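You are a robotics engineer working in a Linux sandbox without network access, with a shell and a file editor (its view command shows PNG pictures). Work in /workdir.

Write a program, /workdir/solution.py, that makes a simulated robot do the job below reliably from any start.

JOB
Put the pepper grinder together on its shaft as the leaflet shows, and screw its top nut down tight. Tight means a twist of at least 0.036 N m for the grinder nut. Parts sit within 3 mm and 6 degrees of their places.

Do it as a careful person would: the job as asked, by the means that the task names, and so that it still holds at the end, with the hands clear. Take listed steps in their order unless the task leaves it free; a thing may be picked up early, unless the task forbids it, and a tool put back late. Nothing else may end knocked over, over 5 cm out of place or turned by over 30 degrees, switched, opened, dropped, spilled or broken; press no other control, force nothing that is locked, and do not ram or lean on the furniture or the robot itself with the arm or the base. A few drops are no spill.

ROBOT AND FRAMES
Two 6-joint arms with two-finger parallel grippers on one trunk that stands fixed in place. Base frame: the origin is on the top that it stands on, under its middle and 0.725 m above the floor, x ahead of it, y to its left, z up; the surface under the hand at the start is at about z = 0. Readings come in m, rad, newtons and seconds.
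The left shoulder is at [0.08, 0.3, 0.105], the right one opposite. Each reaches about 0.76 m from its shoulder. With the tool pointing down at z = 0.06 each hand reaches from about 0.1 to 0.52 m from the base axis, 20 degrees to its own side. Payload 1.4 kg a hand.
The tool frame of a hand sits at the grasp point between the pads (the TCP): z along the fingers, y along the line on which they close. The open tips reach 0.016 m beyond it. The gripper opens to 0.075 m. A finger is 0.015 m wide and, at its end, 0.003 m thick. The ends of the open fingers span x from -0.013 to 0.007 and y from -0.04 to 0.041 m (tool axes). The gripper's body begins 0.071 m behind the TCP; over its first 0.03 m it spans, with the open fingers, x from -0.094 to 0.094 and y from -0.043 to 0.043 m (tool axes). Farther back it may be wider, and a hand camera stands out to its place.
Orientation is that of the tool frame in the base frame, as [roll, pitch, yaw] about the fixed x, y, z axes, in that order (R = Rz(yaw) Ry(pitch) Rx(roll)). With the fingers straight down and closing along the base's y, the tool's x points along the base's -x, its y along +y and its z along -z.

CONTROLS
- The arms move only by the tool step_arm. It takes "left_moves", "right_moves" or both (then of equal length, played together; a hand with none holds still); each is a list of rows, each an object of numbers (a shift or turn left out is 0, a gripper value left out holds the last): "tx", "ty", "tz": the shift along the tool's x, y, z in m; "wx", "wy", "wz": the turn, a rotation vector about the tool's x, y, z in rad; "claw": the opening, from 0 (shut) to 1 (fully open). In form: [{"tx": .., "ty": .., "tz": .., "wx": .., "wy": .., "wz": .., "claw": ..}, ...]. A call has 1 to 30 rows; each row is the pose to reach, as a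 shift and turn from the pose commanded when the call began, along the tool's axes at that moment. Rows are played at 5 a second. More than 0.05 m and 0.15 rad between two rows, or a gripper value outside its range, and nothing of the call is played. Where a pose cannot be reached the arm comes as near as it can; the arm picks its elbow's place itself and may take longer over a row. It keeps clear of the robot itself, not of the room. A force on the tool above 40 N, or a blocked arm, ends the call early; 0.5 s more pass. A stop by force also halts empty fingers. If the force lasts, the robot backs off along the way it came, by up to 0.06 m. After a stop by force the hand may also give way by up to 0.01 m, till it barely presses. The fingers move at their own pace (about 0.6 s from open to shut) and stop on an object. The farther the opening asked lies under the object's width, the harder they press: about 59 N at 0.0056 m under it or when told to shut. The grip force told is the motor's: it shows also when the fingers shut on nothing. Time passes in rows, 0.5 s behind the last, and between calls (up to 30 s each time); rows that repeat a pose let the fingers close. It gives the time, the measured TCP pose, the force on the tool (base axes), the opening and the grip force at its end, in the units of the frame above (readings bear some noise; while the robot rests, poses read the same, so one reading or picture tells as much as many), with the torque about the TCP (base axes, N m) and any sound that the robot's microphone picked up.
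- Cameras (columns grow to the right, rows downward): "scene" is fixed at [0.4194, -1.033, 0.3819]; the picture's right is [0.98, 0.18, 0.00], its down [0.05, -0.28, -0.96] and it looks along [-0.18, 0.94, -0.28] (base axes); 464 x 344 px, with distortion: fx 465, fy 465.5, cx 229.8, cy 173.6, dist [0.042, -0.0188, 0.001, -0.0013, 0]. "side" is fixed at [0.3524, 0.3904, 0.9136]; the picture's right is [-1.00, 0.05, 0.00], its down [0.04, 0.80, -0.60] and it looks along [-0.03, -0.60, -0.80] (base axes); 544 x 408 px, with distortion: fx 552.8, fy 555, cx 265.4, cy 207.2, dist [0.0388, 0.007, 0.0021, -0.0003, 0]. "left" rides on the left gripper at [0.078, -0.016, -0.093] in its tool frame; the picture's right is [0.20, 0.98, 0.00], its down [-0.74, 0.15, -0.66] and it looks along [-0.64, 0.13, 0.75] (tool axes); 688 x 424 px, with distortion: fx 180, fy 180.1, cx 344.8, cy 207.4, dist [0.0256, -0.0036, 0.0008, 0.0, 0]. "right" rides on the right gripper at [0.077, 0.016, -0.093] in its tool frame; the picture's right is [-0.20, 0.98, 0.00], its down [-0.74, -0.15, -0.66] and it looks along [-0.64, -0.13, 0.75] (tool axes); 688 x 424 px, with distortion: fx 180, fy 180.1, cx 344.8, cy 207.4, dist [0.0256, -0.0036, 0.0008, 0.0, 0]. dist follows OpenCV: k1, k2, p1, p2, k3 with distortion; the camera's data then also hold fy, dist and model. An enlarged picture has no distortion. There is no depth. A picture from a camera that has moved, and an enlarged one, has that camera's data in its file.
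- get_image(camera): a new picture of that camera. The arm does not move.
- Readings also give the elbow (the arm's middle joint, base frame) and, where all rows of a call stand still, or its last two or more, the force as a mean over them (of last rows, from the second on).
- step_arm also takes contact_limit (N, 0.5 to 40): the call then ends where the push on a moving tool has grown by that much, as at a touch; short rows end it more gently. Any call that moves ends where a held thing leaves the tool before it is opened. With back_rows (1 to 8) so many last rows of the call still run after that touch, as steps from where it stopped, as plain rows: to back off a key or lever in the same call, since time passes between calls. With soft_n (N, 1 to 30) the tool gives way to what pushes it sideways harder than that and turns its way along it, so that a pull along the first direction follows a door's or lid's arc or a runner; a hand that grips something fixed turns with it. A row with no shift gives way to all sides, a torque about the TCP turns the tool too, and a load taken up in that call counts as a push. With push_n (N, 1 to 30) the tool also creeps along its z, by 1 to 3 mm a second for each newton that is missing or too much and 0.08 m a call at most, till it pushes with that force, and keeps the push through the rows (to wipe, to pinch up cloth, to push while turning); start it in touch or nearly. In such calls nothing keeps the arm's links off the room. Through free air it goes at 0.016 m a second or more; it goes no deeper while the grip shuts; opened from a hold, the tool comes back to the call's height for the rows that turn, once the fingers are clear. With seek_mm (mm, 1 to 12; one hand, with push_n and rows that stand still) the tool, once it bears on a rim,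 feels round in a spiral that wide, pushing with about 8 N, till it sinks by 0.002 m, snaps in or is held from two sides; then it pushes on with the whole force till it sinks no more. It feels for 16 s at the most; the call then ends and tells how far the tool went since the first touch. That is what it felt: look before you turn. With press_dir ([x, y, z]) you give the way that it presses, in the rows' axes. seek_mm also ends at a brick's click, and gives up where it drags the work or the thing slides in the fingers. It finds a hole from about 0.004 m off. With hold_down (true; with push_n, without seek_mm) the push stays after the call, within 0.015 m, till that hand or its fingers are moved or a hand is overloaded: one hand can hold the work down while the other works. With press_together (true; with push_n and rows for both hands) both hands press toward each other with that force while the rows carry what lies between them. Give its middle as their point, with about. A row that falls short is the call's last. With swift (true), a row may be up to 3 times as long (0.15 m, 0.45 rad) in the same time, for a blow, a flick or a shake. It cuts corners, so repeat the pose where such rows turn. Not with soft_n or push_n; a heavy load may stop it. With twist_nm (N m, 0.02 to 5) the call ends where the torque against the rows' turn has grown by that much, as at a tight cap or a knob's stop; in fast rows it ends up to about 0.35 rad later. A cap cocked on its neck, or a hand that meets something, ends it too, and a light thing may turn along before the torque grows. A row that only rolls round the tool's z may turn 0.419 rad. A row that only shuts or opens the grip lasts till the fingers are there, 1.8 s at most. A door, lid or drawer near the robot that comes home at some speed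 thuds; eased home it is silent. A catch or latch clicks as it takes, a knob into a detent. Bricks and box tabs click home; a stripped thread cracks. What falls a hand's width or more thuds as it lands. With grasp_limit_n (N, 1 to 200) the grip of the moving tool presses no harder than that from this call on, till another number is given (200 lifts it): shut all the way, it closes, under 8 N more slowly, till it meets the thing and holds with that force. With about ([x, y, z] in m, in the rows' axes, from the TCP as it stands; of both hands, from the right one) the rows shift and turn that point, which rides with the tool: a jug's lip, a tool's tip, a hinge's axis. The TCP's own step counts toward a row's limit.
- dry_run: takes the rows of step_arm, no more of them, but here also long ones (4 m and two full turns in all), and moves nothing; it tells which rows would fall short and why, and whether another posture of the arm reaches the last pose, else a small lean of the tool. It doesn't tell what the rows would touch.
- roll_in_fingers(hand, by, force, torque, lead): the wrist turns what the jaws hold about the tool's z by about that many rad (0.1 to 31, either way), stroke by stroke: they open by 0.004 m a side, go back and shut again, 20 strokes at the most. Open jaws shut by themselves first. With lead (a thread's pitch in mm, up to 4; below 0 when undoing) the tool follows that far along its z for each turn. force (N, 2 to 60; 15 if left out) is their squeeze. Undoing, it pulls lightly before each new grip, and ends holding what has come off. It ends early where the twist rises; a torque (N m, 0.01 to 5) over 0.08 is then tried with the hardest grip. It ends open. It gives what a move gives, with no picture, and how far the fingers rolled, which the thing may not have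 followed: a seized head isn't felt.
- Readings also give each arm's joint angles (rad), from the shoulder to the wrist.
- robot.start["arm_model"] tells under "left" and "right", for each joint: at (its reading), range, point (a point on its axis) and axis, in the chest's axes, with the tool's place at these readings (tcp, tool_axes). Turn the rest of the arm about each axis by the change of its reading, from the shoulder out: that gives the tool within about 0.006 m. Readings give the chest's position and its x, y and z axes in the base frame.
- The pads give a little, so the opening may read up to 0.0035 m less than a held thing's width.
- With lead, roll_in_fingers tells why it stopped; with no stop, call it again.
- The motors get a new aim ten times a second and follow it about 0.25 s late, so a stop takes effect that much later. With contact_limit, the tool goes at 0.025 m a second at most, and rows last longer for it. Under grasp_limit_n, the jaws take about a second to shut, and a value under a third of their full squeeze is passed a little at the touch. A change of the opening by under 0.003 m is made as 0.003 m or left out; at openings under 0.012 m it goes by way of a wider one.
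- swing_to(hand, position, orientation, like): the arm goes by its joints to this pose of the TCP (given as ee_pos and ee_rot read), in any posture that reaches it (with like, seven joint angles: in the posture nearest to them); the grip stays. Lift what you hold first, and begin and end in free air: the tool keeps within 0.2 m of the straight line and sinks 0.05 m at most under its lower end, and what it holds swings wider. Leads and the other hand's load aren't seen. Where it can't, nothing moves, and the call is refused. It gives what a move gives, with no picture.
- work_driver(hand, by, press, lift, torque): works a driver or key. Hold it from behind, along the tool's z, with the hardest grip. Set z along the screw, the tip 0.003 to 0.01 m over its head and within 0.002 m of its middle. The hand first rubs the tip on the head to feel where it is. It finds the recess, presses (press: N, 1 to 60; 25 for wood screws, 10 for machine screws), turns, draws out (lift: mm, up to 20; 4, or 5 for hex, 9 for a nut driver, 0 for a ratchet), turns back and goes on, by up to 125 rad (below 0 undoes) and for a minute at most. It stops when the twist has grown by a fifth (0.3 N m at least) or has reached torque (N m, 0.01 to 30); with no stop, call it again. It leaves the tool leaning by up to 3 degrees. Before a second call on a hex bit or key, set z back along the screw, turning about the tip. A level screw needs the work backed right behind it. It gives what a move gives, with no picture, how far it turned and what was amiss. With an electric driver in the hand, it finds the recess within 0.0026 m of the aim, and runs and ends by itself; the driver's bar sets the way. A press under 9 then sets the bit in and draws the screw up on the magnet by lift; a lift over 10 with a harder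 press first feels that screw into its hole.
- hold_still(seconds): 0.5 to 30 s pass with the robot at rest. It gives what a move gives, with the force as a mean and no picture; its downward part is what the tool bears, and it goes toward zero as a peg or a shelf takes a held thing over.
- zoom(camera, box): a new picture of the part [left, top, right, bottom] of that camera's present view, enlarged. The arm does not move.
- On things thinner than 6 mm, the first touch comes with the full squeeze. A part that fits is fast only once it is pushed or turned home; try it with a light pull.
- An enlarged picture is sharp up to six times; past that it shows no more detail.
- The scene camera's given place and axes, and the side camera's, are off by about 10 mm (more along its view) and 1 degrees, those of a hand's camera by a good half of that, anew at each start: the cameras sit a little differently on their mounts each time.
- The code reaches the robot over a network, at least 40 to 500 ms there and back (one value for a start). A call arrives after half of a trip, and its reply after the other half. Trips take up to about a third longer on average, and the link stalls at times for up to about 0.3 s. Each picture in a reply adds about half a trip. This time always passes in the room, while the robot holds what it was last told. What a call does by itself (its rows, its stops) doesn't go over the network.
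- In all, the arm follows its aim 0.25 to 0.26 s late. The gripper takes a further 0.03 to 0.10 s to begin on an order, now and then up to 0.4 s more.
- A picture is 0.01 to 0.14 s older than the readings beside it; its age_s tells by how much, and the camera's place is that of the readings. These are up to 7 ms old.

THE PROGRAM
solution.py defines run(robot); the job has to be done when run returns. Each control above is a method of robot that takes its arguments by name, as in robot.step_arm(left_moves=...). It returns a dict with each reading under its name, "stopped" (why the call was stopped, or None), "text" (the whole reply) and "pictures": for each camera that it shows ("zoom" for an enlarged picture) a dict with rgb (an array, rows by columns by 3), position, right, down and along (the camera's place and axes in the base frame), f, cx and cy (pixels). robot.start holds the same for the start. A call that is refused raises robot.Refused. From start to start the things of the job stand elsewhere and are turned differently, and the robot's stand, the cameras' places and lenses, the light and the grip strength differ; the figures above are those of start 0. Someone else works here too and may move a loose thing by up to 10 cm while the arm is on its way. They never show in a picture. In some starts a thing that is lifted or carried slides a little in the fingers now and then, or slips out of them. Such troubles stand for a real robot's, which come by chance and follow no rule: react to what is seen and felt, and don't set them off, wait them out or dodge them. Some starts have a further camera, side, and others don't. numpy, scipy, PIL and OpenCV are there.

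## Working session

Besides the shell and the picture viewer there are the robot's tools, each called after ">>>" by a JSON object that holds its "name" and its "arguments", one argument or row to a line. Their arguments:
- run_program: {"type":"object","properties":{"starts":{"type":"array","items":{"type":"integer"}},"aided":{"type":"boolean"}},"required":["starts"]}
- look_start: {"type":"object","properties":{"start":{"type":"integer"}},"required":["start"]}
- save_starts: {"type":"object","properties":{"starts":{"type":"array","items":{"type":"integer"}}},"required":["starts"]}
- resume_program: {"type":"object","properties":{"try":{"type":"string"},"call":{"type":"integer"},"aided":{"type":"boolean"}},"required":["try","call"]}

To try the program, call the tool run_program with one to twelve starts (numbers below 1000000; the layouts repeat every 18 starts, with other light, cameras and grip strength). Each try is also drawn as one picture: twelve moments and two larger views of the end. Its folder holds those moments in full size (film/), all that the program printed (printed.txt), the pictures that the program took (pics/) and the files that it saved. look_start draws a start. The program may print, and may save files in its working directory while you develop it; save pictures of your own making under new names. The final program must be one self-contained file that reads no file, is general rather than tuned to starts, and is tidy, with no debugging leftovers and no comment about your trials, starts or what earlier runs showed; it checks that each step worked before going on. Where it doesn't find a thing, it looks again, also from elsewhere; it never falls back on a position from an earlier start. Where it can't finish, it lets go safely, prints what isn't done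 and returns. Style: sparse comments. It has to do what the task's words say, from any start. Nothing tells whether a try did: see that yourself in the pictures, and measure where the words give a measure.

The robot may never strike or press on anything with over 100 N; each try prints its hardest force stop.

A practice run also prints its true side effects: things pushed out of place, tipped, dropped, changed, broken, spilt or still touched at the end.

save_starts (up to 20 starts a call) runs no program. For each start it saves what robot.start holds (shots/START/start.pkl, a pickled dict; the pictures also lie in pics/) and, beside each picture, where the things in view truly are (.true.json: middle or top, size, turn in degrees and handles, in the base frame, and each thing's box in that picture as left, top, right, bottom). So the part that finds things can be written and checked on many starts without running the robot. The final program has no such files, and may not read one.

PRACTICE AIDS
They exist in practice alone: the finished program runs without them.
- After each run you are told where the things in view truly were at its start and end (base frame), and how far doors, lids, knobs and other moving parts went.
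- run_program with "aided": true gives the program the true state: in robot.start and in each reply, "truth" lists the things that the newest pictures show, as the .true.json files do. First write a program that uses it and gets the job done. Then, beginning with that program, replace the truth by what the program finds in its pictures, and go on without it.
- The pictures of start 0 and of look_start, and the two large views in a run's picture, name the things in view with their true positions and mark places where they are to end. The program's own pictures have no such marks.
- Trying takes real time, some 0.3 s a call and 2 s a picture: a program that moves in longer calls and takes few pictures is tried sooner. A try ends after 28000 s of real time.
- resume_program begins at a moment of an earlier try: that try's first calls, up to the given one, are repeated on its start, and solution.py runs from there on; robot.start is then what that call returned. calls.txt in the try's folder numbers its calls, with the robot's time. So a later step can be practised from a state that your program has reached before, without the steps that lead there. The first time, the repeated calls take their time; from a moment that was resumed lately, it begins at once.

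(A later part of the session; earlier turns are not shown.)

```bash
cd /workdir; cat dev/src/a_base.py dev/src/b_shapes.py dev/src/c_parts.py
```

```text
"""Assembles the pepper grinder on its shaft and screws the nut tight.

The hand cameras find the board, calibrate the soft arms on its edges and locate each part by
fitting its outline. Lengths are in metres; poses are 4x4 matrices in the board-anchored base frame.
"""
import cv2
import numpy as np
from scipy import ndimage
from scipy.sparse import csgraph
from scipy.spatial import ConvexHull
from scipy.spatial.transform import Rotation

MM = 1e-3
DEG = np.pi / 180
UP = np.array([0.0, 0.0, 1.0])


class Trouble(Exception):
    """A step that did not work out."""


def unit(v):
    v = np.asarray(v, float)
    return v / (np.linalg.norm(v, axis=-1, keepdims=True) + 1e-12)


def rot(v):
    return Rotation.from_rotvec(v).as_matrix()


def rotvec(R):
    return Rotation.from_matrix(R).as_rotvec()


def about(axis, angles):
    """Rotations about the x, y or z axis (0, 1, 2)."""
    i, j = (axis + 1) % 3, (axis + 2) % 3
    R = np.zeros(np.shape(angles) + (3, 3))
    R[..., axis, axis] = 1
    R[..., i, i] = R[..., j, j] = np.cos(angles)
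    R[..., j, i] = np.sin(angles)
    R[..., i, j] = -R[..., j, i]
    return R


def pose(R=np.eye(3), p=(0, 0, 0)):
    T = np.zeros(np.broadcast_shapes(np.shape(R)[:-2], np.shape(p)[:-1]) + (4, 4))
    T[..., :3, :3], T[..., :3, 3], T[..., 3, 3] = R, p, 1
    return T


def inv(T):
    R = np.swapaxes(T[..., :3, :3], -1, -2)
    return pose(R, -(R @ T[..., :3, 3:])[..., 0])


def apply(T, points):
    points = np.asarray(points, float)
    if T.ndim > 2 and points.ndim > 1:
        return points @ np.swapaxes(T[..., :3, :3], -1, -2) + T[..., None, :3, 3]
    return points @ np.swapaxes(T[..., :3, :3], -1, -2) + T[..., :3, 3]


def nudged(T, d):
    """T shifted by d[:3] and turned by d[3:] about its own origin, both in world axes."""
    return pose(rot(d[3:]) @ T[:3, :3], T[:3, 3] + d[:3])


def offset(T, origin):
    """The d for which nudged(origin, d) is T."""
    return np.r_[T[:3, 3] - origin[:3, 3], rotvec(T[:3, :3] @ origin[:3, :3].T)]


def shifted(T, d):
    return pose(T[..., :3, :3], T[..., :3, 3] + d)


def turn_between(a, b):
    """The shortest rotation that takes direction a to direction b."""
    axis = np.cross(a, b)
    if np.linalg.norm(axis) < 1e-9:
        axis = np.cross(a, [0.6, 0.8, 0.0])
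    return rot(unit(axis) * angle(a, b))


def angle(a, b):
    return float(np.arccos(np.clip(unit(a) @ unit(b), -1, 1)))


def heading(a):
    return np.array([np.cos(a), np.sin(a), 0.0])


def spread(*sigmas):
    return np.diag(np.square(np.hstack(sigmas).astype(float)))


class Lathe:
    """A body of revolution about z. The profile (r, z in mm) runs outward from the bottom."""

    def __init__(self, profile, bands=()):
        self.profile = np.array(profile, float) * MM
        self.radius, self.height = self.profile.max(0)
        self.profile[:, 1] -= self.height / 2
        self.bound = np.hypot(self.radius, self.height / 2)
        self.step = np.roll(self.profile, -1, 0) - self.profile
        self.normal = unit(self.step[:, ::-1] * [1, -1])
        before = np.roll(self.normal, 1, 0)
        self.bend = np.arctan2(before[:, 0] * self.normal[:, 1] - before[:, 1] * self.normal[:, 0],
                               (before * self.normal).sum(1))
        self.crease = np.abs(self.bend) > 32 * DEG
        self.crease[list(bands)] = True
        self.cell = 0.1 * MM
        self.corner = np.array([0, -self.height / 2 - MM])
        solid = np.zeros((int(self.height / self.cell) + 21, int(self.radius / self.cell) + 11), np.uint8)
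        cv2.fillPoly(solid, [np.round((self.profile - self.corner) / self.cell).astype(np.int32)], 1)
        self.solid = cv2.erode(solid, np.ones((5, 5), np.uint8)) > 0

    def contains(self, points):
        r = np.hypot(points[..., 0], points[..., 1]) / self.cell
        z = (points[..., 2] - self.corner[1]) / self.cell
        rows, columns = self.solid.shape
        return self.solid[np.clip(z + 0.5, 0, rows - 1).astype(int), np.clip(r + 0.5, 0, columns - 1).astype(int)]

    def distance(self, points):
        out = np.hypot(points[..., 0], points[..., 1]) - self.radius
        over = np.abs(points[..., 2]) - self.height / 2
        return np.hypot(np.maximum(out, 0), np.maximum(over, 0)) + np.minimum(np.maximum(out, over), 0)

    def hides(self, points, eye):
        ray = unit(eye - points)
        a = (ray[:, :2] ** 2).sum(1) + 1e-12
        b = (ray[:, :2] * points[:, :2]).sum(1) / a
        reach = b * b - ((points[:, :2] ** 2).sum(1) - self.radius ** 2) / a
        root = np.sqrt(np.maximum(reach, 0))
        ends = (np.array([-0.5, 0.5]) * self.height - points[:, 2:]) / (ray[:, 2:] + 1e-12)
        near = np.maximum(np.maximum(-b - root, ends.min(1)), 0)
        far = np.minimum(np.minimum(root - b, ends.max(1)), np.linalg.norm(eye - points, axis=1))
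        t = near[:, None] + (far - near)[:, None] * np.linspace(0.01, 0.99, 40)
        return (far > near) & self.contains(points[:, None] + t[..., None] * ray[:, None]).any(1)

    def edges(self, eye, gap):
        """Points, tangents and outward normals (zero on creases) of the edges seen from eye."""
        rho, facing = np.hypot(eye[0], eye[1]) + 1e-9, np.arctan2(eye[1], eye[0])
        (r, z), (nr, nz) = self.profile.T, self.normal.T
        limb = (nr * r + nz * (z - eye[2])) / (rho * np.where(np.abs(nr) < 1e-9, 1e-9, nr))
        counts = np.where(r > 0, np.maximum(np.round(2 * np.pi * r / gap), 8), 0).astype(int)
        i = np.repeat(np.arange(len(r)), counts)
        a = np.hstack([(np.arange(n) + 0.5) * 2 * np.pi / max(n, 1) for n in counts])
        front = [nr[k] * (rho * np.cos(a) - r[k]) + nz[k] * (eye[2] - z[k]) > 0 for k in (i - 1, i)]
        rim = (front[0] != front[1]) & (self.bend[i] > 0)
        keep = rim | (front[0] & front[1] & self.crease[i])
        i, a, rim = i[keep], a[keep], rim[keep]
        sides = np.flatnonzero((nr > 0.05) & (np.abs(limb) < 1) & (r + self.step[:, 0] / 2 > 0))
        counts = np.round(np.linalg.norm(self.step[sides], axis=1) / gap).astype(int)
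        j = np.tile(np.repeat(sides, counts), 2)
        along = np.tile(np.hstack([(np.arange(n) + 0.5) / max(n, 1) for n in counts] + [[]]), 2)
        b = np.arccos(limb[j]) * np.repeat([1, -1], len(j) // 2)

        def spun(rz, turn):
            return np.c_[rz[:, :1] * np.c_[np.cos(turn + facing), np.sin(turn + facing)], rz[:, 1]]

        points = np.r_[spun(self.profile[i], a), spun(self.profile[j] + along[:, None] * self.step[j], b)]
        tangents = np.r_[spun(np.tile([1.0, 0], (len(i), 1)), a + np.pi / 2), spun(unit(self.step[j]), b)]
        outward = np.r_[spun((self.normal[i] + self.normal[i - 1]) * rim[:, None], a), spun(self.normal[j], b)]
        seen = ~self.hides(points, eye)
        self.debug = np.r_[i, j + along][seen]
        return points[seen], tangents[seen], outward[seen]


class Hull:
    """A convex body, given by its corners."""

    def __init__(self, corners):
        self.corners = np.array(corners, float)
        hull = ConvexHull(self.corners)
        self.planes = np.unique(hull.equations.round(7), axis=0)
        lines = [(np.delete(hull.simplices[f], k), f, g) for f, row in enumerate(hull.neighbors)
                 for k, g in enumerate(row) if f < g and hull.equations[f, :3] @ hull.equations[g, :3] < 0.9999]
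        self.ends = self.corners[[line[0] for line in lines]]
        self.faces = hull.equations[[line[1:] for line in lines]]

    def distance(self, points):
        return (points @ self.planes[:, :3].T + self.planes[:, 3]).max(-1)

    def hides(self, points, eye):
        a = points @ self.planes[:, :3].T + self.planes[:, 3] + 0.2 * MM
        b = eye @ self.planes[:, :3].T + self.planes[:, 3] + 0.2 * MM
        t = a / np.where(np.abs(a - b) < 1e-12, 1e-12, a - b)
        enter, leave = np.where(a > 0, t, 0).max(-1), np.where(b > 0, t, 1).min(-1)
        return (enter < leave) & ~((a > 0) & (b > 0)).any(-1)

    def edges(self, eye, gap):
        front = self.faces[..., :3] @ eye + self.faces[..., 3] > 0
        rim = np.flatnonzero(front[:, 0] != front[:, 1])
        span = self.ends[:, 1] - self.ends[:, 0]
        counts = np.round(np.linalg.norm(span[rim], axis=1) / gap).astype(int)
        i = np.repeat(rim, counts)
        along = np.hstack([(np.arange(n) + 0.5) / max(n, 1) for n in counts] + [[]])
        return self.ends[i, 0] + along[:, None] * span[i], unit(span[i]), self.faces[i, :, :3].sum(1)


class Union:
    """Several shapes in one frame; only the first `drawn` of them have edges."""

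    def __init__(self, pieces, drawn=None):
        self.pieces, self.drawn = pieces, drawn

    def distance(self, points):
        return np.min([piece.distance(points) for piece in self.pieces], 0)

    def hides(self, points, eye):
        return np.any([piece.hides(points, eye) for piece in self.pieces], 0)

    def edges(self, eye, gap):
        found = [np.vstack(x) for x in zip(*(p.edges(eye, gap) for p in self.pieces[:self.drawn]))]
        seen = ~self.hides(found[0], eye)
        return [x[seen] for x in found]


class Balls:
    def __init__(self, centres, radii):
        self.centres, self.radii = centres, radii

    def distance(self, points):
        squares = (points ** 2).sum(-1)[..., None] + (self.centres ** 2).sum(1) - 2 * points @ self.centres.T
        return (np.sqrt(np.maximum(squares, 0)) - self.radii).min(-1)

    def hides(self, points, eye):
        ray, to = (eye - points)[..., None, :], self.centres - points[..., None, :]
        t = np.clip((to * ray).sum(-1) / (ray * ray).sum(-1), 0, 1)
        return (np.linalg.norm(to - t[..., None] * ray, axis=-1) < self.radii).any(-1)


def box(xs, ys, zs):
    return [(x, y, z) for x in xs for y in ys for z in zs]


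SHAPES = {
    "cone": Lathe([(3.5, 0), (12, 0), (12, 8), (9, 19), (3.5, 19)]),
    "ring": Lathe([(13, 0), (19, 0), (19, 15.5), (17.5, 17), (13, 17)]),
    "barrel": Lathe([(20, 0), (26, 0), (26, 3), (26, 9), (25, 22), (24.3, 40), (25, 58), (26, 73.5), (24.5, 75), (20, 75)], bands=(2, 3)),
    "guide": Lathe([(3.5, 0), (18, 0), (18, 9), (24, 9), (24, 15.3), (23.3, 16), (3.5, 16)]),
    "collar": Lathe([(3.5, 0), (8, 0), (8, 15.2), (7.2, 16), (3.5, 16)]),
    "head": Lathe([(3.5, 0), (17, 0), (22, 3.5), (25, 8), (26, 13), (25, 18), (22, 23), (17, 27), (10, 30), (3.5, 31)]),
    "nut": Lathe([(3.5, 0), (8.85, 0), (8.85, 10.5), (8.85, 14), (5.5, 17), (0, 17), (0, 12), (3.5, 12)], bands=(2,)),
    "foot": Lathe([(0, 0), (29, 0), (29, 11), (28, 12), (3, 12), (3, 134.5), (1.6, 136), (0, 136)]),
}

BOARD_TOP = 0.012
BOARD_HALF = np.array([0.22, 0.15])
BOARD = Hull(box((-0.22, 0.22), (-0.15, 0.15), (0.0015, 0.0105))
             + box((-0.2185, 0.2185), (-0.1485, 0.1485), (0, BOARD_TOP)))
SHEET = Hull(box((-0.21, 0.21), (0,), (0,)) + box((-0.21, 0.21), (0.134,), (0.265,))
             + box((-0.21, 0.21), (0.136,), (0.264,)) + box((-0.21, 0.21), (0.002,), (0,)))
LEAFLET = Hull(box((-0.21, 0.21), (0, 0.193), (0,)) + box((-0.21, 0.21), (0.134, 0.137), (0.265,)))

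# A finger's cross-sections in the tool frame, in mm: z, its back edge's x, its thickness.
FINGER = np.array([(16, -5, 3), (-10, -28, 7), (-29, -52, 14), (-40, -93, 18), (-48, -93, 21), (-70, -93, 21)]) * MM
FINGER_FRONT = 6.5 * MM
OPENING = 0.075
PALM = Hull(box((-0.094, 0.008), (-0.043, 0.043), (-0.062, -0.2)))


def gripper_shape(width, grow=0.0):
    pieces = [Hull([corner for z, back, thick in FINGER[k:k + 2]
                    for corner in box((back - grow, FINGER_FRONT + grow),
                                      side * (width / 2 + np.array([-grow / 3, thick + grow])), (z + grow,))])
              for k in range(len(FINGER) - 1) for side in (-1, 1)]
    return Union(pieces + [PALM], drawn=2)


def finger_balls():
    """Balls (x, distance from the inner face, z, radius) that fill a finger."""
    balls = []
    for z in np.array([14.5, 11, 7, 2, -4, -11, -19, -28, -38, -50, -62]) * MM:
        back, thick = (np.interp(-z, -FINGER[:, 0], FINGER[:, k]) for k in (1, 2))
        r = thick / 2
        count = int(np.ceil((FINGER_FRONT - back - 2 * r) / max(2.2 * r, 0.007))) + 1
        balls += [(x, r, z, r) for x in np.linspace(back + r, FINGER_FRONT - r, count)]
    return np.array(balls)


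FINGER_BALLS = finger_balls()
PALM_BALLS = np.array([(*p, 0.016) for p in box(np.linspace(-0.079, -0.008, 5), np.linspace(-0.028, 0.028, 4), (-0.08,))]
                      + [(-0.044, 0, z, 0.032) for z in (-0.11, -0.135, -0.165)] + [(-0.082, 0, -0.1, 0.018)])
```

```bash
cd /workdir; cat dev/src/d_vision.py dev/src/e_arm.py dev/src/f_space.py
```

```text
class Estimate:
    """A pose with the covariance of its offset."""

    def __init__(self, T, cov=None, shape=None):
        self.T, self.cov, self.shape = T, cov, shape

    @property
    def at(self):
        return self.T[:3, 3]

    @property
    def axis(self):
        return self.T[:3, 2]

    def copy(self, cov=None):
        return Estimate(self.T, self.cov if cov is None else cov, self.shape)


def camera_pose(picture):
    axes = np.array([picture["right"], picture["down"], picture["along"]]).T
    return pose(Rotation.from_matrix(axes).as_matrix(), picture["position"])


def sample(image, pixels):
    flat = pixels.reshape(-1, pixels.shape[-2], 2).astype(np.float32)
    values = cv2.remap(image, flat, None, cv2.INTER_LINEAR, borderMode=cv2.BORDER_REPLICATE)
    return values.reshape(pixels.shape[:-1] + image.shape[2:])


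class View:
    """An undistorted picture, the camera that took it and the things that may block its sight."""

    def __init__(self, picture, camera, blockers=()):
        self.camera, self.blockers = camera, list(blockers)
        self.f = np.array([picture["f"], picture.get("fy", picture["f"])], float)
        self.c = np.array([picture["cx"], picture["cy"]], float) - 0.5
        self.rgb = np.ascontiguousarray(picture["rgb"], np.uint8)
        if picture.get("dist") is not None:
            K = np.array([[self.f[0], 0, self.c[0]], [0, self.f[1], self.c[1]], [0, 0, 1]])
            maps = cv2.initUndistortRectifyMap(K, np.array(picture["dist"], float), None, K,
                                               self.rgb.shape[1::-1], cv2.CV_32FC1)
            self.rgb = cv2.remap(self.rgb, *maps, cv2.INTER_CUBIC, borderMode=cv2.BORDER_REPLICATE)
        self.size = np.array(self.rgb.shape[1::-1])
        root = np.sqrt(cv2.GaussianBlur(self.rgb.astype(np.float32), (0, 0), 0.8) / 255 + 0.02)
        light = root.mean(2, keepdims=True)
        self.tones = np.dstack([light, 2 * (root - light)])

    def project(self, points):
        local = apply(inv(self.camera.T), points)
        return self.c + self.f * local[..., :2] / np.maximum(local[..., 2:], 1e-3)

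    def rays(self, pixels):
        flat = (np.asarray(pixels, float) - self.c) / self.f
        return unit(np.concatenate([flat, np.ones_like(flat[..., :1])], -1) @ self.camera.T[:3, :3].T)

    def shows(self, points, border=3):
        pixels = self.project(points)
        seen = ((pixels > border) & (pixels < self.size - 1 - border)).all(-1)
        return seen & ((points - self.camera.at) @ self.camera.axis > 0.02)

    def scale(self, point):
        """Pixels per metre at that point."""
        return self.f[0] / max((point - self.camera.at) @ self.camera.axis, 0.03)

    def unblocked(self, points, others):
        seen = self.shows(points)
        for other in others:
            back = inv(other.T)
            if seen.any():
                seen[seen] = ~other.shape.hides(apply(back, points[seen]), apply(back, self.camera.at))
        return seen

    def outline(self, body, others=(), gap=4.0):
        """The visible edges of a body: points in space, their pixels and the normals there."""
        eye = apply(inv(body.T), self.camera.at)
        points, tangents, outward = body.shape.edges(eye, gap / self.scale(body.at))
        points, R = apply(body.T, points), body.T[:3, :3]
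        seen = self.unblocked(points, [b for b in (*others, *self.blockers) if b is not body])
        self.debug = seen
        points, tangents, outward = points[seen], tangents[seen] @ R.T, outward[seen] @ R.T
        pixels = self.project(points)
        normals = unit(self.project(points + 1e-4 * tangents) - pixels)[:, ::-1] * [1, -1]
        side = ((self.project(points + 1e-4 * outward) - pixels) * normals).sum(1)
        return points, pixels, normals * np.where(side < 0, -1, 1)[:, None]

    def contrast(self, pixels, normals, reach):
        """How strongly an edge of that direction shows at each step along the normals."""
        steps = np.arange(-reach - 1.5, reach + 1.6, 0.5)
        line = pixels[:, None] + steps[:, None] * normals[:, None]
        aside = normals[:, None, ::-1] * [1.5, -1.5]
        left, middle, right = (sample(self.tones, line + k * aside) for k in (-1, 0, 1))
        mean = (left + middle + right) / 3
        across = np.linalg.norm(mean[:, 4:] - mean[:, :-4], axis=2) / 2
        along = np.linalg.norm(left - right, axis=2)[:, 2:-2] / 3
        return steps[2:-2], across, along

    def find_edges(self, pixels, normals, reach):
        """The shift to the likeliest edge along each normal, and how clear that edge is (0 to 1)."""
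        steps, across, along = self.contrast(pixels, normals, reach)
        before, here, after = across[:, :-2], across[:, 1:-1], across[:, 2:]
        net = np.maximum(here - 1.5 * along[:, 1:-1] - 0.002, 0)
        clear = net / (net + 0.008) * ((here >= before) & (here > after))
        best = (clear * np.exp(-0.7 * (steps[1:-1] / reach) ** 2)).argmax(1)
        pick = (np.arange(len(best)), best)
        fine = (after - before)[pick] / np.maximum((2 * here - before - after)[pick], 1e-9) / 4
        return steps[1:-1][best] + np.clip(fine, -0.25, 0.25), clear[pick]


def fit(views, bodies, reaches=(6, 4, 3, 2, 2)):
    """Moves cameras and bodies, each within its covariance, till the outlines lie on the edges."""
    free = [e for e in dict.fromkeys([v.camera for v in views] + list(bodies)) if e.cov is not None]
    slot = {e: slice(6 * k, 6 * k + 6) for k, e in enumerate(free)}
    origin = [e.T for e in free]
    prior = np.zeros((6 * len(free),) * 2)
    for e in free:
        prior[slot[e], slot[e]] = np.linalg.inv(e.cov + spread([1e-5] * 6))
    information = prior
    for reach in reaches:
        rows, shifts, weights = [], [], []
        for view in views:
            for body in bodies:
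                points, pixels, normals = view.outline(body, bodies)
                if len(points) < 4:
                    continue
                shift, clear = view.find_edges(pixels, normals, reach)
                local = apply(inv(view.camera.T), points)
                slope = normals * view.f / local[:, 2:]
                slope = np.c_[slope, -(slope * local[:, :2]).sum(1) / local[:, 2]] @ view.camera.T[:3, :3].T
                J = np.zeros((len(points), len(prior)))
                for e, sign in ((body, 1), (view.camera, -1)):
                    if e in slot:
                        J[:, slot[e]] = sign * np.c_[slope, np.cross(points - e.at, slope)]
                rows.append(J)
                shifts.append(shift)
                weights.append(clear ** 2 * min(1, 40 / len(points)) / 0.4 ** 2)
        if not rows:
            break
        J, shift, weight = np.vstack(rows), np.hstack(shifts), np.hstack(weights)
        pull = prior @ np.hstack([offset(T, e.T) for T, e in zip(origin, free)])
        step = np.zeros(len(prior))
        for width in np.geomspace(reach, max(reach / 5, 0.5), 5):
            robust = weight / (1 + ((shift - J @ step) / width) ** 2) ** 2
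            information = prior + (J.T * robust) @ J
            step = np.linalg.solve(information, pull + J.T @ (robust * shift))
        for e in free:
            e.T = nudged(e.T, step[slot[e]])
    cov = np.linalg.inv(information)
    for e in free:
        e.cov = cov[slot[e], slot[e]]


def support(view, body, others=()):
    """The share of a body's visible edges that the picture bears out, and their number."""
    points, pixels, normals = view.outline(body, others)
    if len(points) < 4:
        return 0.0, 0
    shift, clear = view.find_edges(pixels, normals, 2)
    return float((clear * np.exp(-(shift / 1.5) ** 4)).mean()), len(points)


SHOULDER = np.array([0.02, 0, 0.105])
UPPER_ARM = np.array([0, 0, 0.264])
FOREARM = np.array([-0.06, 0, 0.245])
WRIST = np.array([0, 0, 0.074])
HAND = np.array([0.044, 0, 0.1663])

# The arm's errors: its base, joint offsets, sag per N m, what changes with posture, the camera's mount.
BASE, ZERO, SAG, DRIFT, MOUNT = (slice(k, k + 6) for k in range(0, 30, 6))
DRIFT_SIGMA = np.array([0.2, 0.2, 0.2, 0.25, 0.25, 0.25]) * DEG


class Arm:
    """One arm: its kinematics, what is known of its errors, and its motions."""

    def __init__(self, robot, side):
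        self.robot, self.side = robot, side
        start = robot.start
        model = start["arm_model"][side]
        self.foot = (np.array(model["point"][0]) + start["chest position"]) * [1, 1, 0]
        limits = np.array(model["range"])[[0, 1, 3, 4, 5, 6]]
        limits[0], limits[4] = np.abs(limits[0]).min() * np.array([-1, 1]), limits[4] - np.pi / 2
        self.low, self.high = limits.T
        self.errors = np.zeros(30)
        self.cov = spread([0.01, 0.01, 0.004], [DEG, DEG, 2 * DEG], [1.5 * DEG] * 6,
                          np.array([1e-3, 0.1, 0.2, 0.6, 0.6, 1e-3]) * DEG, DRIFT_SIGMA,
                          [0.004] * 3, [0.5 * DEG] * 3)
        self.q = None
        self.take(start)
        self.lens = start["pictures"][side]
        self.mount = inv(self.reading) @ camera_pose(self.lens)
        self.load = None

    def links(self, q):
        """The places of shoulder, elbow and wrist pitch, the wrist's frame and the tool's pose."""
        yaw = about(2, q[..., 0])
        pitches = [yaw @ about(1, q[..., 1:k].sum(-1)) for k in (2, 3, 4)]
        shoulder = self.foot + yaw @ SHOULDER
        elbow = shoulder + pitches[0] @ UPPER_ARM
        pitch = elbow + pitches[1] @ FOREARM
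        wrist = pose(pitches[2], pitch + pitches[2] @ WRIST)
        R = pitches[2] @ about(0, q[..., 4]) @ about(2, q[..., 5])
        return shoulder, elbow, pitch, wrist, pose(R, wrist[..., :3, 3] + R @ HAND)

    def solve(self, T):
        """The joint angles for tool poses; a pose beyond reach gets an elbow angle out of range."""
        R = T[..., :3, :3]
        wrist = T[..., :3, 3] - R @ HAND - self.foot
        yaw = np.arctan2(wrist[..., 1], wrist[..., 0])
        M = about(2, -yaw) @ R
        pitch = np.arctan2(M[..., 0, 2], M[..., 2, 2]) % (2 * np.pi)
        out = np.hypot(wrist[..., 0], wrist[..., 1]) - WRIST[2] * np.sin(pitch) - SHOULDER[0]
        up = wrist[..., 2] - WRIST[2] * np.cos(pitch) - SHOULDER[2]
        a, b = UPPER_ARM[2], np.linalg.norm(FOREARM)
        bend = np.arccos(np.clip((out ** 2 + up ** 2 - a * a - b * b) / (2 * a * b), -1, 1))
        shoulder = np.arctan2(out, up) - np.arctan2(b * np.sin(bend), a + b * np.cos(bend))
        elbow = bend + np.arctan2(-FOREARM[0], FOREARM[2])
        return np.stack([yaw, shoulder, elbow, pitch - shoulder - elbow,
                         -np.arcsin(np.clip(M[..., 1, 2], -1, 1)), np.arctan2(M[..., 1, 0], M[..., 1, 1])], -1)

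    def slack(self, q):
        """How far the joints are from their ends and the arm from being stretched out."""
        return np.minimum(np.minimum(q - self.low, self.high - q).min(-1), q[..., 2] - 0.42)

    def bent(self, q, errors):
        shoulder, elbow, pitch, wrist, tool = self.links(q)
        hand = apply(tool, [-HAND[0], 0, -0.085])
        out = about(2, q[..., 0])[..., :, 0]
        weights = ((elbow, 12.0), (pitch, 8.0), (wrist[..., :3, 3], 5.0), (hand, 7.0))
        torque = np.zeros_like(q)
        for k, joint in enumerate((shoulder, elbow, pitch)):
            torque[..., k + 1] = sum(w * ((p - joint) * out).sum(-1) for p, w in weights[k:])
        torque[..., 4] = 7.0 * (np.cross(hand - wrist[..., :3, 3], -UP) * wrist[..., :3, 0]).sum(-1)
        return errors[ZERO] + errors[DRIFT] + errors[SAG] * (torque - [0, 6, 5, 0, 0, 0])

    def stand(self, errors):
        return nudged(pose(p=self.foot), errors[BASE]) @ pose(p=-self.foot)

    def tool_at(self, q, errors=None):
        """The true pose of the tool at these joint readings."""
        errors = self.errors if errors is None else errors
        return self.stand(errors) @ self.links(q + self.bent(q, errors))[-1]

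    def joints_for(self, T):
        """The joint readings at which the tool truly has this pose."""
        q = self.solve(inv(self.stand(self.errors)) @ T)
        return q - self.bent(q - self.bent(q, self.errors), self.errors)

    def camera_at(self, q, errors=None):
        errors = self.errors if errors is None else errors
        return self.tool_at(q, errors) @ nudged(np.eye(4), errors[MOUNT]) @ self.mount

    @property
    def tool(self):
        return self.tool_at(self.q)

    def sensitivity(self):
        here = self.camera_at(self.q)
        return np.array([offset(self.camera_at(self.q, self.errors + 1e-5 * d), here) for d in np.eye(30)]).T / 1e-5

    def camera(self):
        H = self.sensitivity()
        return Estimate(self.camera_at(self.q), H @ self.cov @ H.T + spread([0.15 * MM] * 3, [0.04 * DEG] * 3))

    def learn(self, seen):
        """Corrects the errors by a camera pose that was fitted, starting from self.camera()."""
        H, expected = self.sensitivity(), self.camera()
        gain = self.cov @ H.T @ np.linalg.inv(expected.cov)
        for _ in range(2):
            self.errors = self.errors + gain @ (offset(seen.T, self.camera_at(self.q)))
        self.cov = self.cov - gain @ (expected.cov - seen.cov) @ gain.T

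    def take(self, reply):
        """Takes over the readings of a reply."""
        turn = Rotation.from_euler("xyz", reply[self.side + "_ee_rot"]).as_matrix()
        self.reading = pose(turn, reply[self.side + "_ee_pos"])
        self.width = reply[self.side + "_width"]
        self.squeeze = reply[self.side + "_finger_force"]
        q = self.solve(self.reading)
        if self.q is not None:
            keep = np.ones(30)
            keep[DRIFT] = np.exp(-np.linalg.norm(q - self.q) / 1.5)
            self.errors = self.errors * keep
            self.cov = self.cov * np.outer(keep, keep)
            self.cov[DRIFT, DRIFT] += np.diag((1 - keep[DRIFT] ** 2) * DRIFT_SIGMA ** 2)
        self.q = q

    def balls(self, q, width, coarse=False):
        """Centres and radii of balls that cover the arm, the hand and the fingers, in this order."""
        shoulder, elbow, pitch, wrist, tool = self.links(q + self.bent(q, self.errors))
        along = np.linspace(0, 1, 6)[:, None]
        centres = [shoulder[..., None, :] + along[2:] * (elbow - shoulder)[..., None, :],
                   elbow[..., None, :] + along * (pitch - elbow)[..., None, :] + 0.03 * np.sin(np.pi * along) * UP,
                   apply(wrist, [[-0.04, 0, 0], [-0.065, 0, 0]])]
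        radii = [0.045, 0.045, 0.055, 0.065, 0.065, 0.06, 0.05, 0.045, 0.045, 0.045, 0.036, 0.036]
        eye = self.mount[:3, 3] - 0.012 * self.mount[:3, 2]
        stalk = np.c_[eye + np.linspace(0.2, 0.8, 6)[:, None] * ([-HAND[0], 0, -0.115] - eye), np.full(6, 0.008)]
        if coarse:
            hand = np.r_[[(*eye, 0.02), (-0.044, 0, -0.085, 0.07), (-0.044, 0, -0.15, 0.035)], stalk[::2],
                         [(x, side * (width / 2 + 0.004), z, r) for side in (-1, 1) for x, z, r in
                          ((-0.002, 0.004, 0.015), (-0.016, -0.022, 0.026), (-0.06, -0.045, 0.035))]]
        else:
            fingers = [(FINGER_BALLS + [0, width / 2, 0, 0]) * [1, side, 1, 1] for side in (-1, 1)]
            hand = np.vstack([[(*eye, 0.017)], stalk, PALM_BALLS, *fingers])
        centres = np.concatenate(centres + [apply(tool, hand[:, :3])], -2)
        return apply(self.stand(self.errors), centres), np.r_[radii, hand[:, 3]]

    def command(self, rows, **options):
        reply = self.robot.step_arm(**{self.side + "_moves": rows}, **options)
        self.take(reply)
        return reply["stopped"]

    def play(self, path, rest=0, claw=None, **options):
        """Runs through these joint readings, one row each. Returns why it stopped early, if it did."""
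        poses = self.links(np.asarray(path))[-1]
        origin = self.reading
        while len(poses):
            steps = inv(origin) @ poses[:30 - rest]
            values = np.c_[steps[:, :3, 3], rotvec(steps[:, :3, :3])]
            count = int(np.argmax(np.r_[np.linalg.norm(values[:, 3:], axis=1) > 2.5, True]))
            rows = [dict(zip(("tx", "ty", "tz", "wx", "wy", "wz"), map(float, v))) for v in values[:count]]
            if claw is not None:
                rows[0]["claw"] = float(np.clip(claw / OPENING, 0, 1))
            origin, poses = poses[count - 1], poses[count:]
            stopped = self.command(rows + rows[-1:] * (0 if len(poses) else rest), **options)
            if stopped:
                return stopped
        return None

    def swing(self, q, speed=0.035, **options):
        """Goes straight in joint space."""
        path = np.linspace(self.q, q, 40)
        poses = self.links(path)[-1]
        steps = inv(poses[:-1]) @ poses[1:]
        pace = np.maximum(np.linalg.norm(steps[:, :3, 3], axis=1) / speed,
                          np.linalg.norm(rotvec(steps[:, :3, :3]), axis=1) / 0.13).max()
        return self.play(np.linspace(self.q, q, int(pace * 39) + 2)[1:], **options)

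    def line(self, T, speed=0.02, start=None):
        """Joint readings along the straight line to a true tool pose."""
        start = self.tool if start is None else start
        d = offset(T, start)
        count = int(max(np.linalg.norm(d[:3]) / speed, np.linalg.norm(d[3:]) / 0.1)) + 1
        return self.joints_for(np.array([nudged(start, d * (k + 1) / count) for k in range(count)]))

    def move(self, T, speed=0.02, **options):
        return self.play(self.line(T, speed), **options)

    def settle(self, T, within=0.5 * MM, tries=4):
        """Corrects the pose till the readings agree with it."""
        for _ in range(tries):
            d = offset(T, self.tool)
            if np.linalg.norm(d[:3]) < within and np.linalg.norm(d[3:]) < 0.7 * DEG:
                break
            self.move(T, rest=1)

    def set_claw(self, width, **options):
        return self.command([{"claw": float(np.clip(width / OPENING, 0, 1))}], **options)


POST = Balls(np.array([(0, 0, 0.02), (0.005, 0, 0.07)] + [(0.22 * z, 0, z) for z in np.arange(0.12, 0.7, 0.04)]),
             np.array([0.06, 0.05] + [0.035] * 15))


class Space:
    """What one arm has to keep clear of: bodies, each with the room it is given."""

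    def __init__(self, arm, bodies, width, load=None):
        self.arm, self.bodies, self.width, self.load = arm, bodies, width, load

    def clearance(self, q):
        q = np.atleast_2d(q)
        if len(q) > 300:
            return np.hstack([self.clearance(q[k:k + 300]) for k in range(0, len(q), 300)])
        centres, radii = self.arm.balls(q, self.width)
        if self.load is not None:
            inside = np.linspace(-1, 1, 3) * max(self.load.shape.height / 2 - self.load.shape.radius / 2, 0)
            held = apply(self.arm.tool_at(q) @ self.load.T, inside[:, None] * UP)
            centres, radii = np.concatenate([centres, held], 1), np.r_[radii, [1.15 * self.load.shape.radius] * 3]
        free = (centres[..., 2] - radii).min(1)
        for body, room in self.bodies:
            free = np.minimum(free, (body.shape.distance(apply(inv(body.T), centres)) - radii).min(1) - room)
        return free

    def open_between(self, a, b, margin):
        """Whether the joint-space line is clear; near its ends it may be as tight as they are."""
        count = int(np.abs(b - a).max() / 0.03) + 3
        free = self.clearance(np.linspace(a, b, count))
        run = np.linspace(0, np.abs(b - a).max(), count) * 0.03
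        need = np.minimum(np.minimum(free[0] + run, free[-1] + run[::-1]) - 1.5 * MM, margin)
        return bool((free >= need).all())

    def route(self, goal, margin=0.025):
        """Joint-space corners from the arm's posture to the goal, or None."""
        start = self.arm.q
        if self.open_between(start, goal, margin):
            return [goal]
        random = np.random.default_rng(0)
        low, high = np.minimum(start, goal) - [0.7, 1.0, 0.8, 0.7, 0.4, 0.6], np.maximum(start, goal) + [0.7, 0.2, 0.6, 0.3, 0.4, 0.6]
        near = [q + random.normal(0, 0.2, (60, 6)) - [0, 0.2, 0, 0, 0, 0] for q in (start, goal)]
        stops = np.vstack(near + [random.uniform(low, high, (160, 6))])
        stops = stops[self.arm.slack(stops) > 0.05]
        stops = np.vstack([start, goal, stops[self.clearance(stops) > margin]])
        length = np.linalg.norm((stops[:, None] - stops) * [1, 1, 1, 0.7, 0.6, 0.4], axis=2) + 0.15
        checked = set()
        for _ in range(400):
            cost, before = csgraph.dijkstra(length, indices=1, return_predecessors=True)
            if not np.isfinite(cost[0]):
                break
            corners = [0]
            while corners[-1] != 1:
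                corners.append(before[corners[-1]])
            for leg in zip(corners, corners[1:]):
                if leg not in checked and not self.open_between(*stops[list(leg)], margin):
                    length[leg] = length[leg[::-1]] = 0
                    break
                checked.add(leg)
            else:
                return list(stops[corners[1:]])
        return None
```

```bash
cd /workdir; cat dev/build.sh dev/dbg.py dev/t1.py dev/xlib.py dev/exp3.py dev/mont.py; ls shots shots/0 shots/0/pics runs/007_start0 runs/007_start0/pics | head -120
```

```text
#!/bin/bash
# usage: build.sh [extra files appended]
cd /workdir; cat dev/src/*.py > dev/sol.py; cat dev/sol.py "$@" > solution.py
import cv2, numpy as np
from PIL import Image
def draw(view,bodies,k=1,crop=None,flip=True,text=None,gap=5):
    im=cv2.resize(view.rgb,None,fx=k,fy=k,interpolation=cv2.INTER_CUBIC); allp=[]
    for b in bodies:
        P,u,n=view.outline(b,bodies,gap=gap)
        if not len(P): continue
        s,c=view.find_edges(u,n,2); allp.append(u)
        for p,ss,cc in zip(u,s,c):
            cv2.circle(im,tuple(np.round(((p+.5)*k-.5)*8).astype(int)),int(8*max(1,k*.5)),(0,0,255) if cc>.3 and abs(ss)<1.2 else (255,0,0),-1,cv2.LINE_AA,3)
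    if crop is not None:
        c=(view.project(np.array(crop[0],float))*k).astype(int); h=crop[1]; im=cv2.copyMakeBorder(im,h,h,h,h,cv2.BORDER_CONSTANT); c=np.clip(c,0,np.array(im.shape[1::-1])-2*h); im=im[c[1]:c[1]+2*h,c[0]:c[0]+2*h]
    if flip: im=im[::-1,::-1].copy()
    if text: cv2.putText(im,text,(4,14),0,.45,(255,0,255),1,cv2.LINE_AA)
    return im
def grid(ims,cols,out):
    H=max(i.shape[0] for i in ims);W=max(i.shape[1] for i in ims);R=(len(ims)+cols-1)//cols
    M=np.zeros((H*R,W*cols,3),np.uint8)
    for k,i in enumerate(ims): M[(k//cols)*H:(k//cols)*H+i.shape[0],(k%cols)*W:(k%cols)*W+i.shape[1]]=i
    Image.fromarray(M).save(out)
import sys; sys.path.insert(0,'dev')
from sol import *
import pickle, dbg, glob, json, time
np.set_printoptions(precision=3,suppress=True,linewidth=200)
class R: pass
def truth(i):
    th={}
    for f in glob.glob(f'shots/{i}/pics/*.true.json'):
        for t in json.load(open(f))['things']: th[t['name']]=t
    return th
if __name__=='__main__':
  ims=[]
  for i,cam in [(0,'scene'),(9,'side'),(3,'side'),(4,'scene'),(16,'side'),(10,'scene')]:
    r=R(); r.start=pickle.load(open(f'shots/{i}/start.pkl','rb')); th=truth(i)
    p=r.start['pictures'][cam]; v=View(p,Estimate(camera_pose(p))); b=th['grinder board']; l=th['grinder leaflet']
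    B=Estimate(pose(about(2,b['yaw']*DEG),b['centre'][:2]+[0]),None,BOARD); L=Estimate(pose(about(2,l['yaw']*DEG),l['centre'][:2]+[0])@pose(p=[0,-.0965,0]),None,SHEET)
    v.camera.cov=spread([.01]*3,[DEG]*3); fit([v],[B],(12,8,5,3,2))
    im=dbg.draw(v,[B,L],flip=False)
    for s in('left','right'):
        a=Arm(r,s); 
        if i==0: print(a.q,r.start[s+'_joint angles'],np.abs(a.links(a.q)[-1]-a.reading).max(),a.low,a.high)
        c,rr=a.balls(a.q,.075)
        for cc,x in zip(c,rr): cv2.circle(im,tuple(v.project(cc).astype(int)),int(x*v.scale(cc)),(0,255,255),1)
    for cc,x in zip(POST.centres,POST.radii): cv2.circle(im,tuple(v.project(cc).astype(int)),int(x*v.scale(cc)),(255,255,0),1)
    ims.append(im)
  print(len(rr)); dbg.grid(ims,3,'dev/m.png')
import pickle
from PIL import Image
class X:
    """experiment helper: logs every picture with the readings"""
    def __init__(s,robot):
        s.r=robot; s.st=robot.start; s.K={h:Kin(s.st,h) for h in('left','right')}
        s.cmd={h:pose_of(s.st,h) for h in s.K}; s.last=s.st; s.pics=[]; s.cam={c:p for c,p in s.st['pictures'].items()}
        s.truth={t['name']:t for t in s.st.get('truth',[])}
    def swing(s,h,T):
        s.last=s.r.swing_to(hand=h,position=T[:3,3].tolist(),orientation=Rot.from_matrix(T[:3,:3]).as_euler('xyz').tolist()); s.cmd[h]=T.copy(); return s.last
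    def go(s,h,T,claw=None,step=.03,turn=.12,hold=0,**kw):
        D=np.linalg.inv(s.cmd[h])@T; t=D[:3,3]; w=logr(D[:3,:3])
        n=int(min(30-hold,max(1,np.ceil(max(np.linalg.norm(t)/step,np.linalg.norm(w)/turn)))))
        rows=[dict(zip(['tx','ty','tz','wx','wy','wz'],map(float,np.r_[t,w]*min(1,(i+1)/n)))) for i in range(n+hold)]
        if claw is not None:
            for r in rows: r['claw']=claw
        s.last=s.r.step_arm(**{h+'_moves':rows},**kw); s.cmd[h]=T.copy()
        if s.last['stopped']: print('STOP',s.last['stopped'])
        return s.last
    def claw(s,h,c,**kw):
        s.last=s.r.step_arm(**{h+'_moves':[{'claw':float(c)}]},**kw); return s.last
    def keep(s,tag,cam,r,p):
        s.pics.append(dict(tag=tag,cam=cam,pic=p,read={k:v for k,v in s.last.items() if k not in('pictures','arm_model','truth')},truth=r.get('truth')))
        for t in r.get('truth') or []: s.truth[t['name']]=t
        Image.fromarray(p['rgb']).save(f'x_{len(s.pics)-1:03d}_{tag}.png'); return p
    def image(s,cam,tag):
        r=s.r.get_image(camera=cam); s.cam[cam]=r['pictures'][cam]; return s.keep(tag,cam,r,r['pictures'][cam])
    def campose(s,cam):
        p=s.st['pictures'][cam]; C=T_(np.array([p['right'],p['down'],p['along']]).T,p['position'])
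        if cam in s.K: C=pose_of(s.last,cam)@np.linalg.inv(pose_of(s.st,cam))@C
        return C
    def zoom_at(s,cam,P,k,tag):
        p=s.st['pictures'][cam]; C=s.campose(cam); v=C[:3,:3].T@(np.array(P)-C[:3,3])
        u=np.array([p['cx'],p['cy']])+p['f']*v[:2]/v[2]*(1+p['dist'][0]*(v[:2]@v[:2])/v[2]**2)
        H,W=p['rgb'].shape[:2]; h=np.array([W,H])/k/2; u=np.clip(u,h,np.array([W,H])-h)
        r=s.r.zoom(camera=cam,box=[int(round(x)) for x in np.r_[u-h,u+h]]); return s.keep(tag,cam,r,r['pictures']['zoom'])
    def save(s):
        pickle.dump(dict(start=s.st,pics=s.pics,truth=s.truth),open('data.pkl','wb'))
def run(robot):
    x=X(robot); h='right'; t0=time.time()
    x.go(h,T_(tool_R(0),[.38,-.40,.10])); x.claw(h,.3)
    x.zoom_at('scene',[.39,-.4,.11],6,'fingerside'); x.zoom_at('scene',[.36,-.4,.16],3,'handside'); x.claw(h,1)
    x.go(h,T_(tool_R(0,.6),[.38,-.40,.2]))
    def up():
        T=x.cmd[h].copy(); T=T_(tool_R(np.arctan2(T[1,1]*0-T[0,1],T[1,1]),.6),[T[0,3],T[1,3],.21]); x.go(h,T)
    for name,yaw,dz in [('grinding cone',0.0,.02),('grinder nut',0.3,.02),('shaft guide',-.2,.022),('grinding ring',0,.022),('grinder head',-.1,.025),('grinder barrel',1.2,.02),('grinder foot',.4,.02),('drive collar',0.1,.02)]:
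        t=x.truth[name]; c=np.array(t['centre']); top=t['foot_top_z'][1]; tag=name.split()[1]
        f=np.array([np.cos(yaw),np.sin(yaw),0])
        for k,(tilt,back,lift) in enumerate([(.72,.03,dz+.005),(.35,.01,dz+.035)]):
            if tag=='collar' and k==0: lift=.08
            if tag=='foot': back=.06 if k==0 else 0; lift=-.03 if k==0 else .04
            p=np.r_[c[:2],top+lift]-f*back
            if k==0: x.go(h,T_(tool_R(yaw,.6),[p[0],p[1],.21]))
            if tag=='foot' and k==1: up()
            x.go(h,T_(tool_R(yaw,tilt),p)); x.image(h,f'full_{tag}{k}')
            if tag=='foot':
                x.zoom_at(h,np.r_[c[:2],.02],4.5,f'z_{tag}{k}'); x.zoom_at(h,np.r_[c[:2],.14],6,f'z_tip{k}')
            else: x.zoom_at(h,c,{'barrel':2.6,'head':4.5,'guide':4.5}.get(tag,6),f'z_{tag}{k}')
        up()
    x.save(); print('real',time.time()-t0)
import time
import sys, numpy as np
from PIL import Image, ImageDraw
def mont(files,out,cols=2,w=None,label=True):
    ims=[Image.open(f).convert('RGB') for f in files]
    if w: ims=[i.resize((w,int(i.height*w/i.width)),Image.LANCZOS) for i in ims]
    W=max(i.width for i in ims);H=max(i.height for i in ims)
    rows=(len(ims)+cols-1)//cols
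    M=Image.new('RGB',(W*cols,H*rows))
    for k,i in enumerate(ims):
        if label: ImageDraw.Draw(i).text((3,3),files[k].split('/')[-1],fill=(255,0,255))
        M.paste(i,((k%cols)*W,(k//cols)*H))
    M.save(out)
if __name__=='__main__':
    out,cols,w=sys.argv[1],int(sys.argv[2]),int(sys.argv[3])
    mont(sys.argv[4:],out,cols,w or None)
runs/007_start0:
calls.txt
data.pkl
film
film.png
pics
printed.txt
solution.py
x_000_fingerside.png
x_001_handside.png
x_002_full_cone0.png
x_003_z_cone0.png
x_004_full_cone1.png
x_005_z_cone1.png
x_006_full_nut0.png
x_007_z_nut0.png
x_008_full_nut1.png
x_009_z_nut1.png
x_010_full_guide0.png
x_011_z_guide0.png
x_012_full_guide1.png
x_013_z_guide1.png
x_014_full_ring0.png
x_015_z_ring0.png
x_016_full_ring1.png
x_017_z_ring1.png
x_018_full_head0.png
x_019_z_head0.png
x_020_full_head1.png
x_021_z_head1.png
x_022_full_barrel0.png
x_023_z_barrel0.png
x_024_full_barrel1.png
x_025_z_barrel1.png
x_026_full_foot0.png
x_027_z_foot0.png
x_028_z_tip0.png
x_029_full_foot1.png
x_030_z_foot1.png
x_031_z_tip1.png
x_032_full_collar0.png
x_033_z_collar0.png
x_034_full_collar1.png
x_035_z_collar1.png

runs/007_start0/pics:
000_left.json
000_left.png
000_right.json
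000_right.png
000_scene.json
000_scene.png
000_side.json
000_side.png
003_zoom.json
003_zoom.png
004_zoom.json
004_zoom.png
010_right.json
010_right.png
011_zoom.json
011_zoom.png
013_right.json
013_right.png
014_zoom.json
014_zoom.png
019_right.json
019_right.png
021_zoom.json
021_zoom.png
023_right.json
023_right.png
024_zoom.json
024_zoom.png
029_right.json
029_right.png
030_zoom.json
030_zoom.png
032_right.json
032_right.png
033_zoom.json
033_zoom.png
038_right.json
038_right.png
039_zoom.json
039_zoom.png
042_right.json
042_right.png
043_zoom.json
043_zoom.png
048_right.json
048_right.png
049_zoom.json
049_zoom.png
051_right.json
051_right.png
052_zoom.json
052_zoom.png
057_right.json
057_right.png
058_zoom.json
058_zoom.png
060_right.json
060_right.png
061_zoom.json
061_zoom.png
066_right.json
066_right.png
067_zoom.json
067_zoom.png
068_zoom.json
068_zoom.png
072_right.json
072_right.png
073_zoom.json
073_zoom.png
074_zoom.json
074_zoom.png
079_right.json
079_right.png
```

View /workdir/start0/pics/000_scene.png

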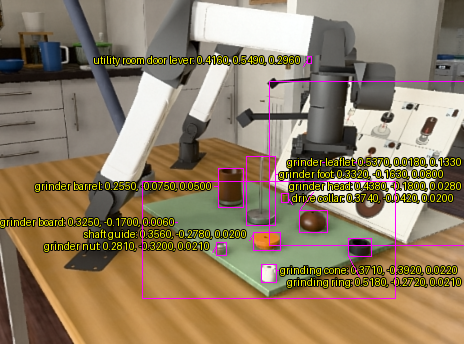

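View /workdir/start0/pics/000_side.png

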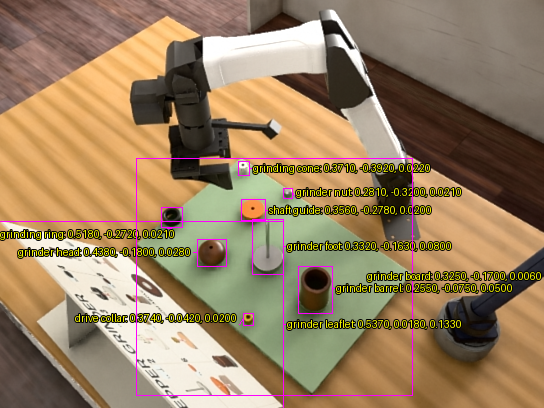

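View /workdir/start0/pics/000_right.png

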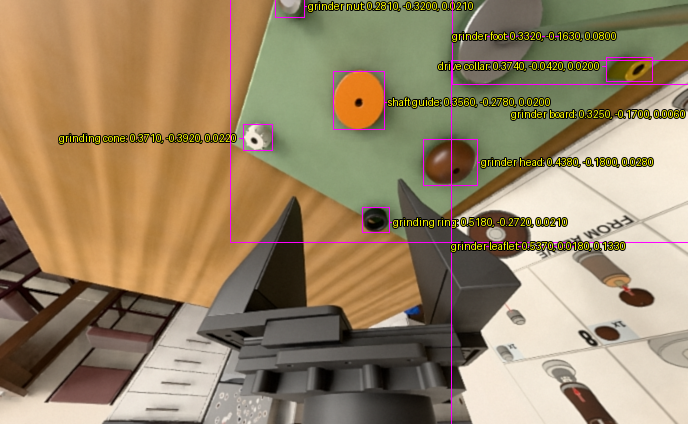

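```bash
cd /workdir; python dev/mont.py dev/m.png 4 480 runs/007_start0/x_0*_z_*.png
```

```text
(no output)
```

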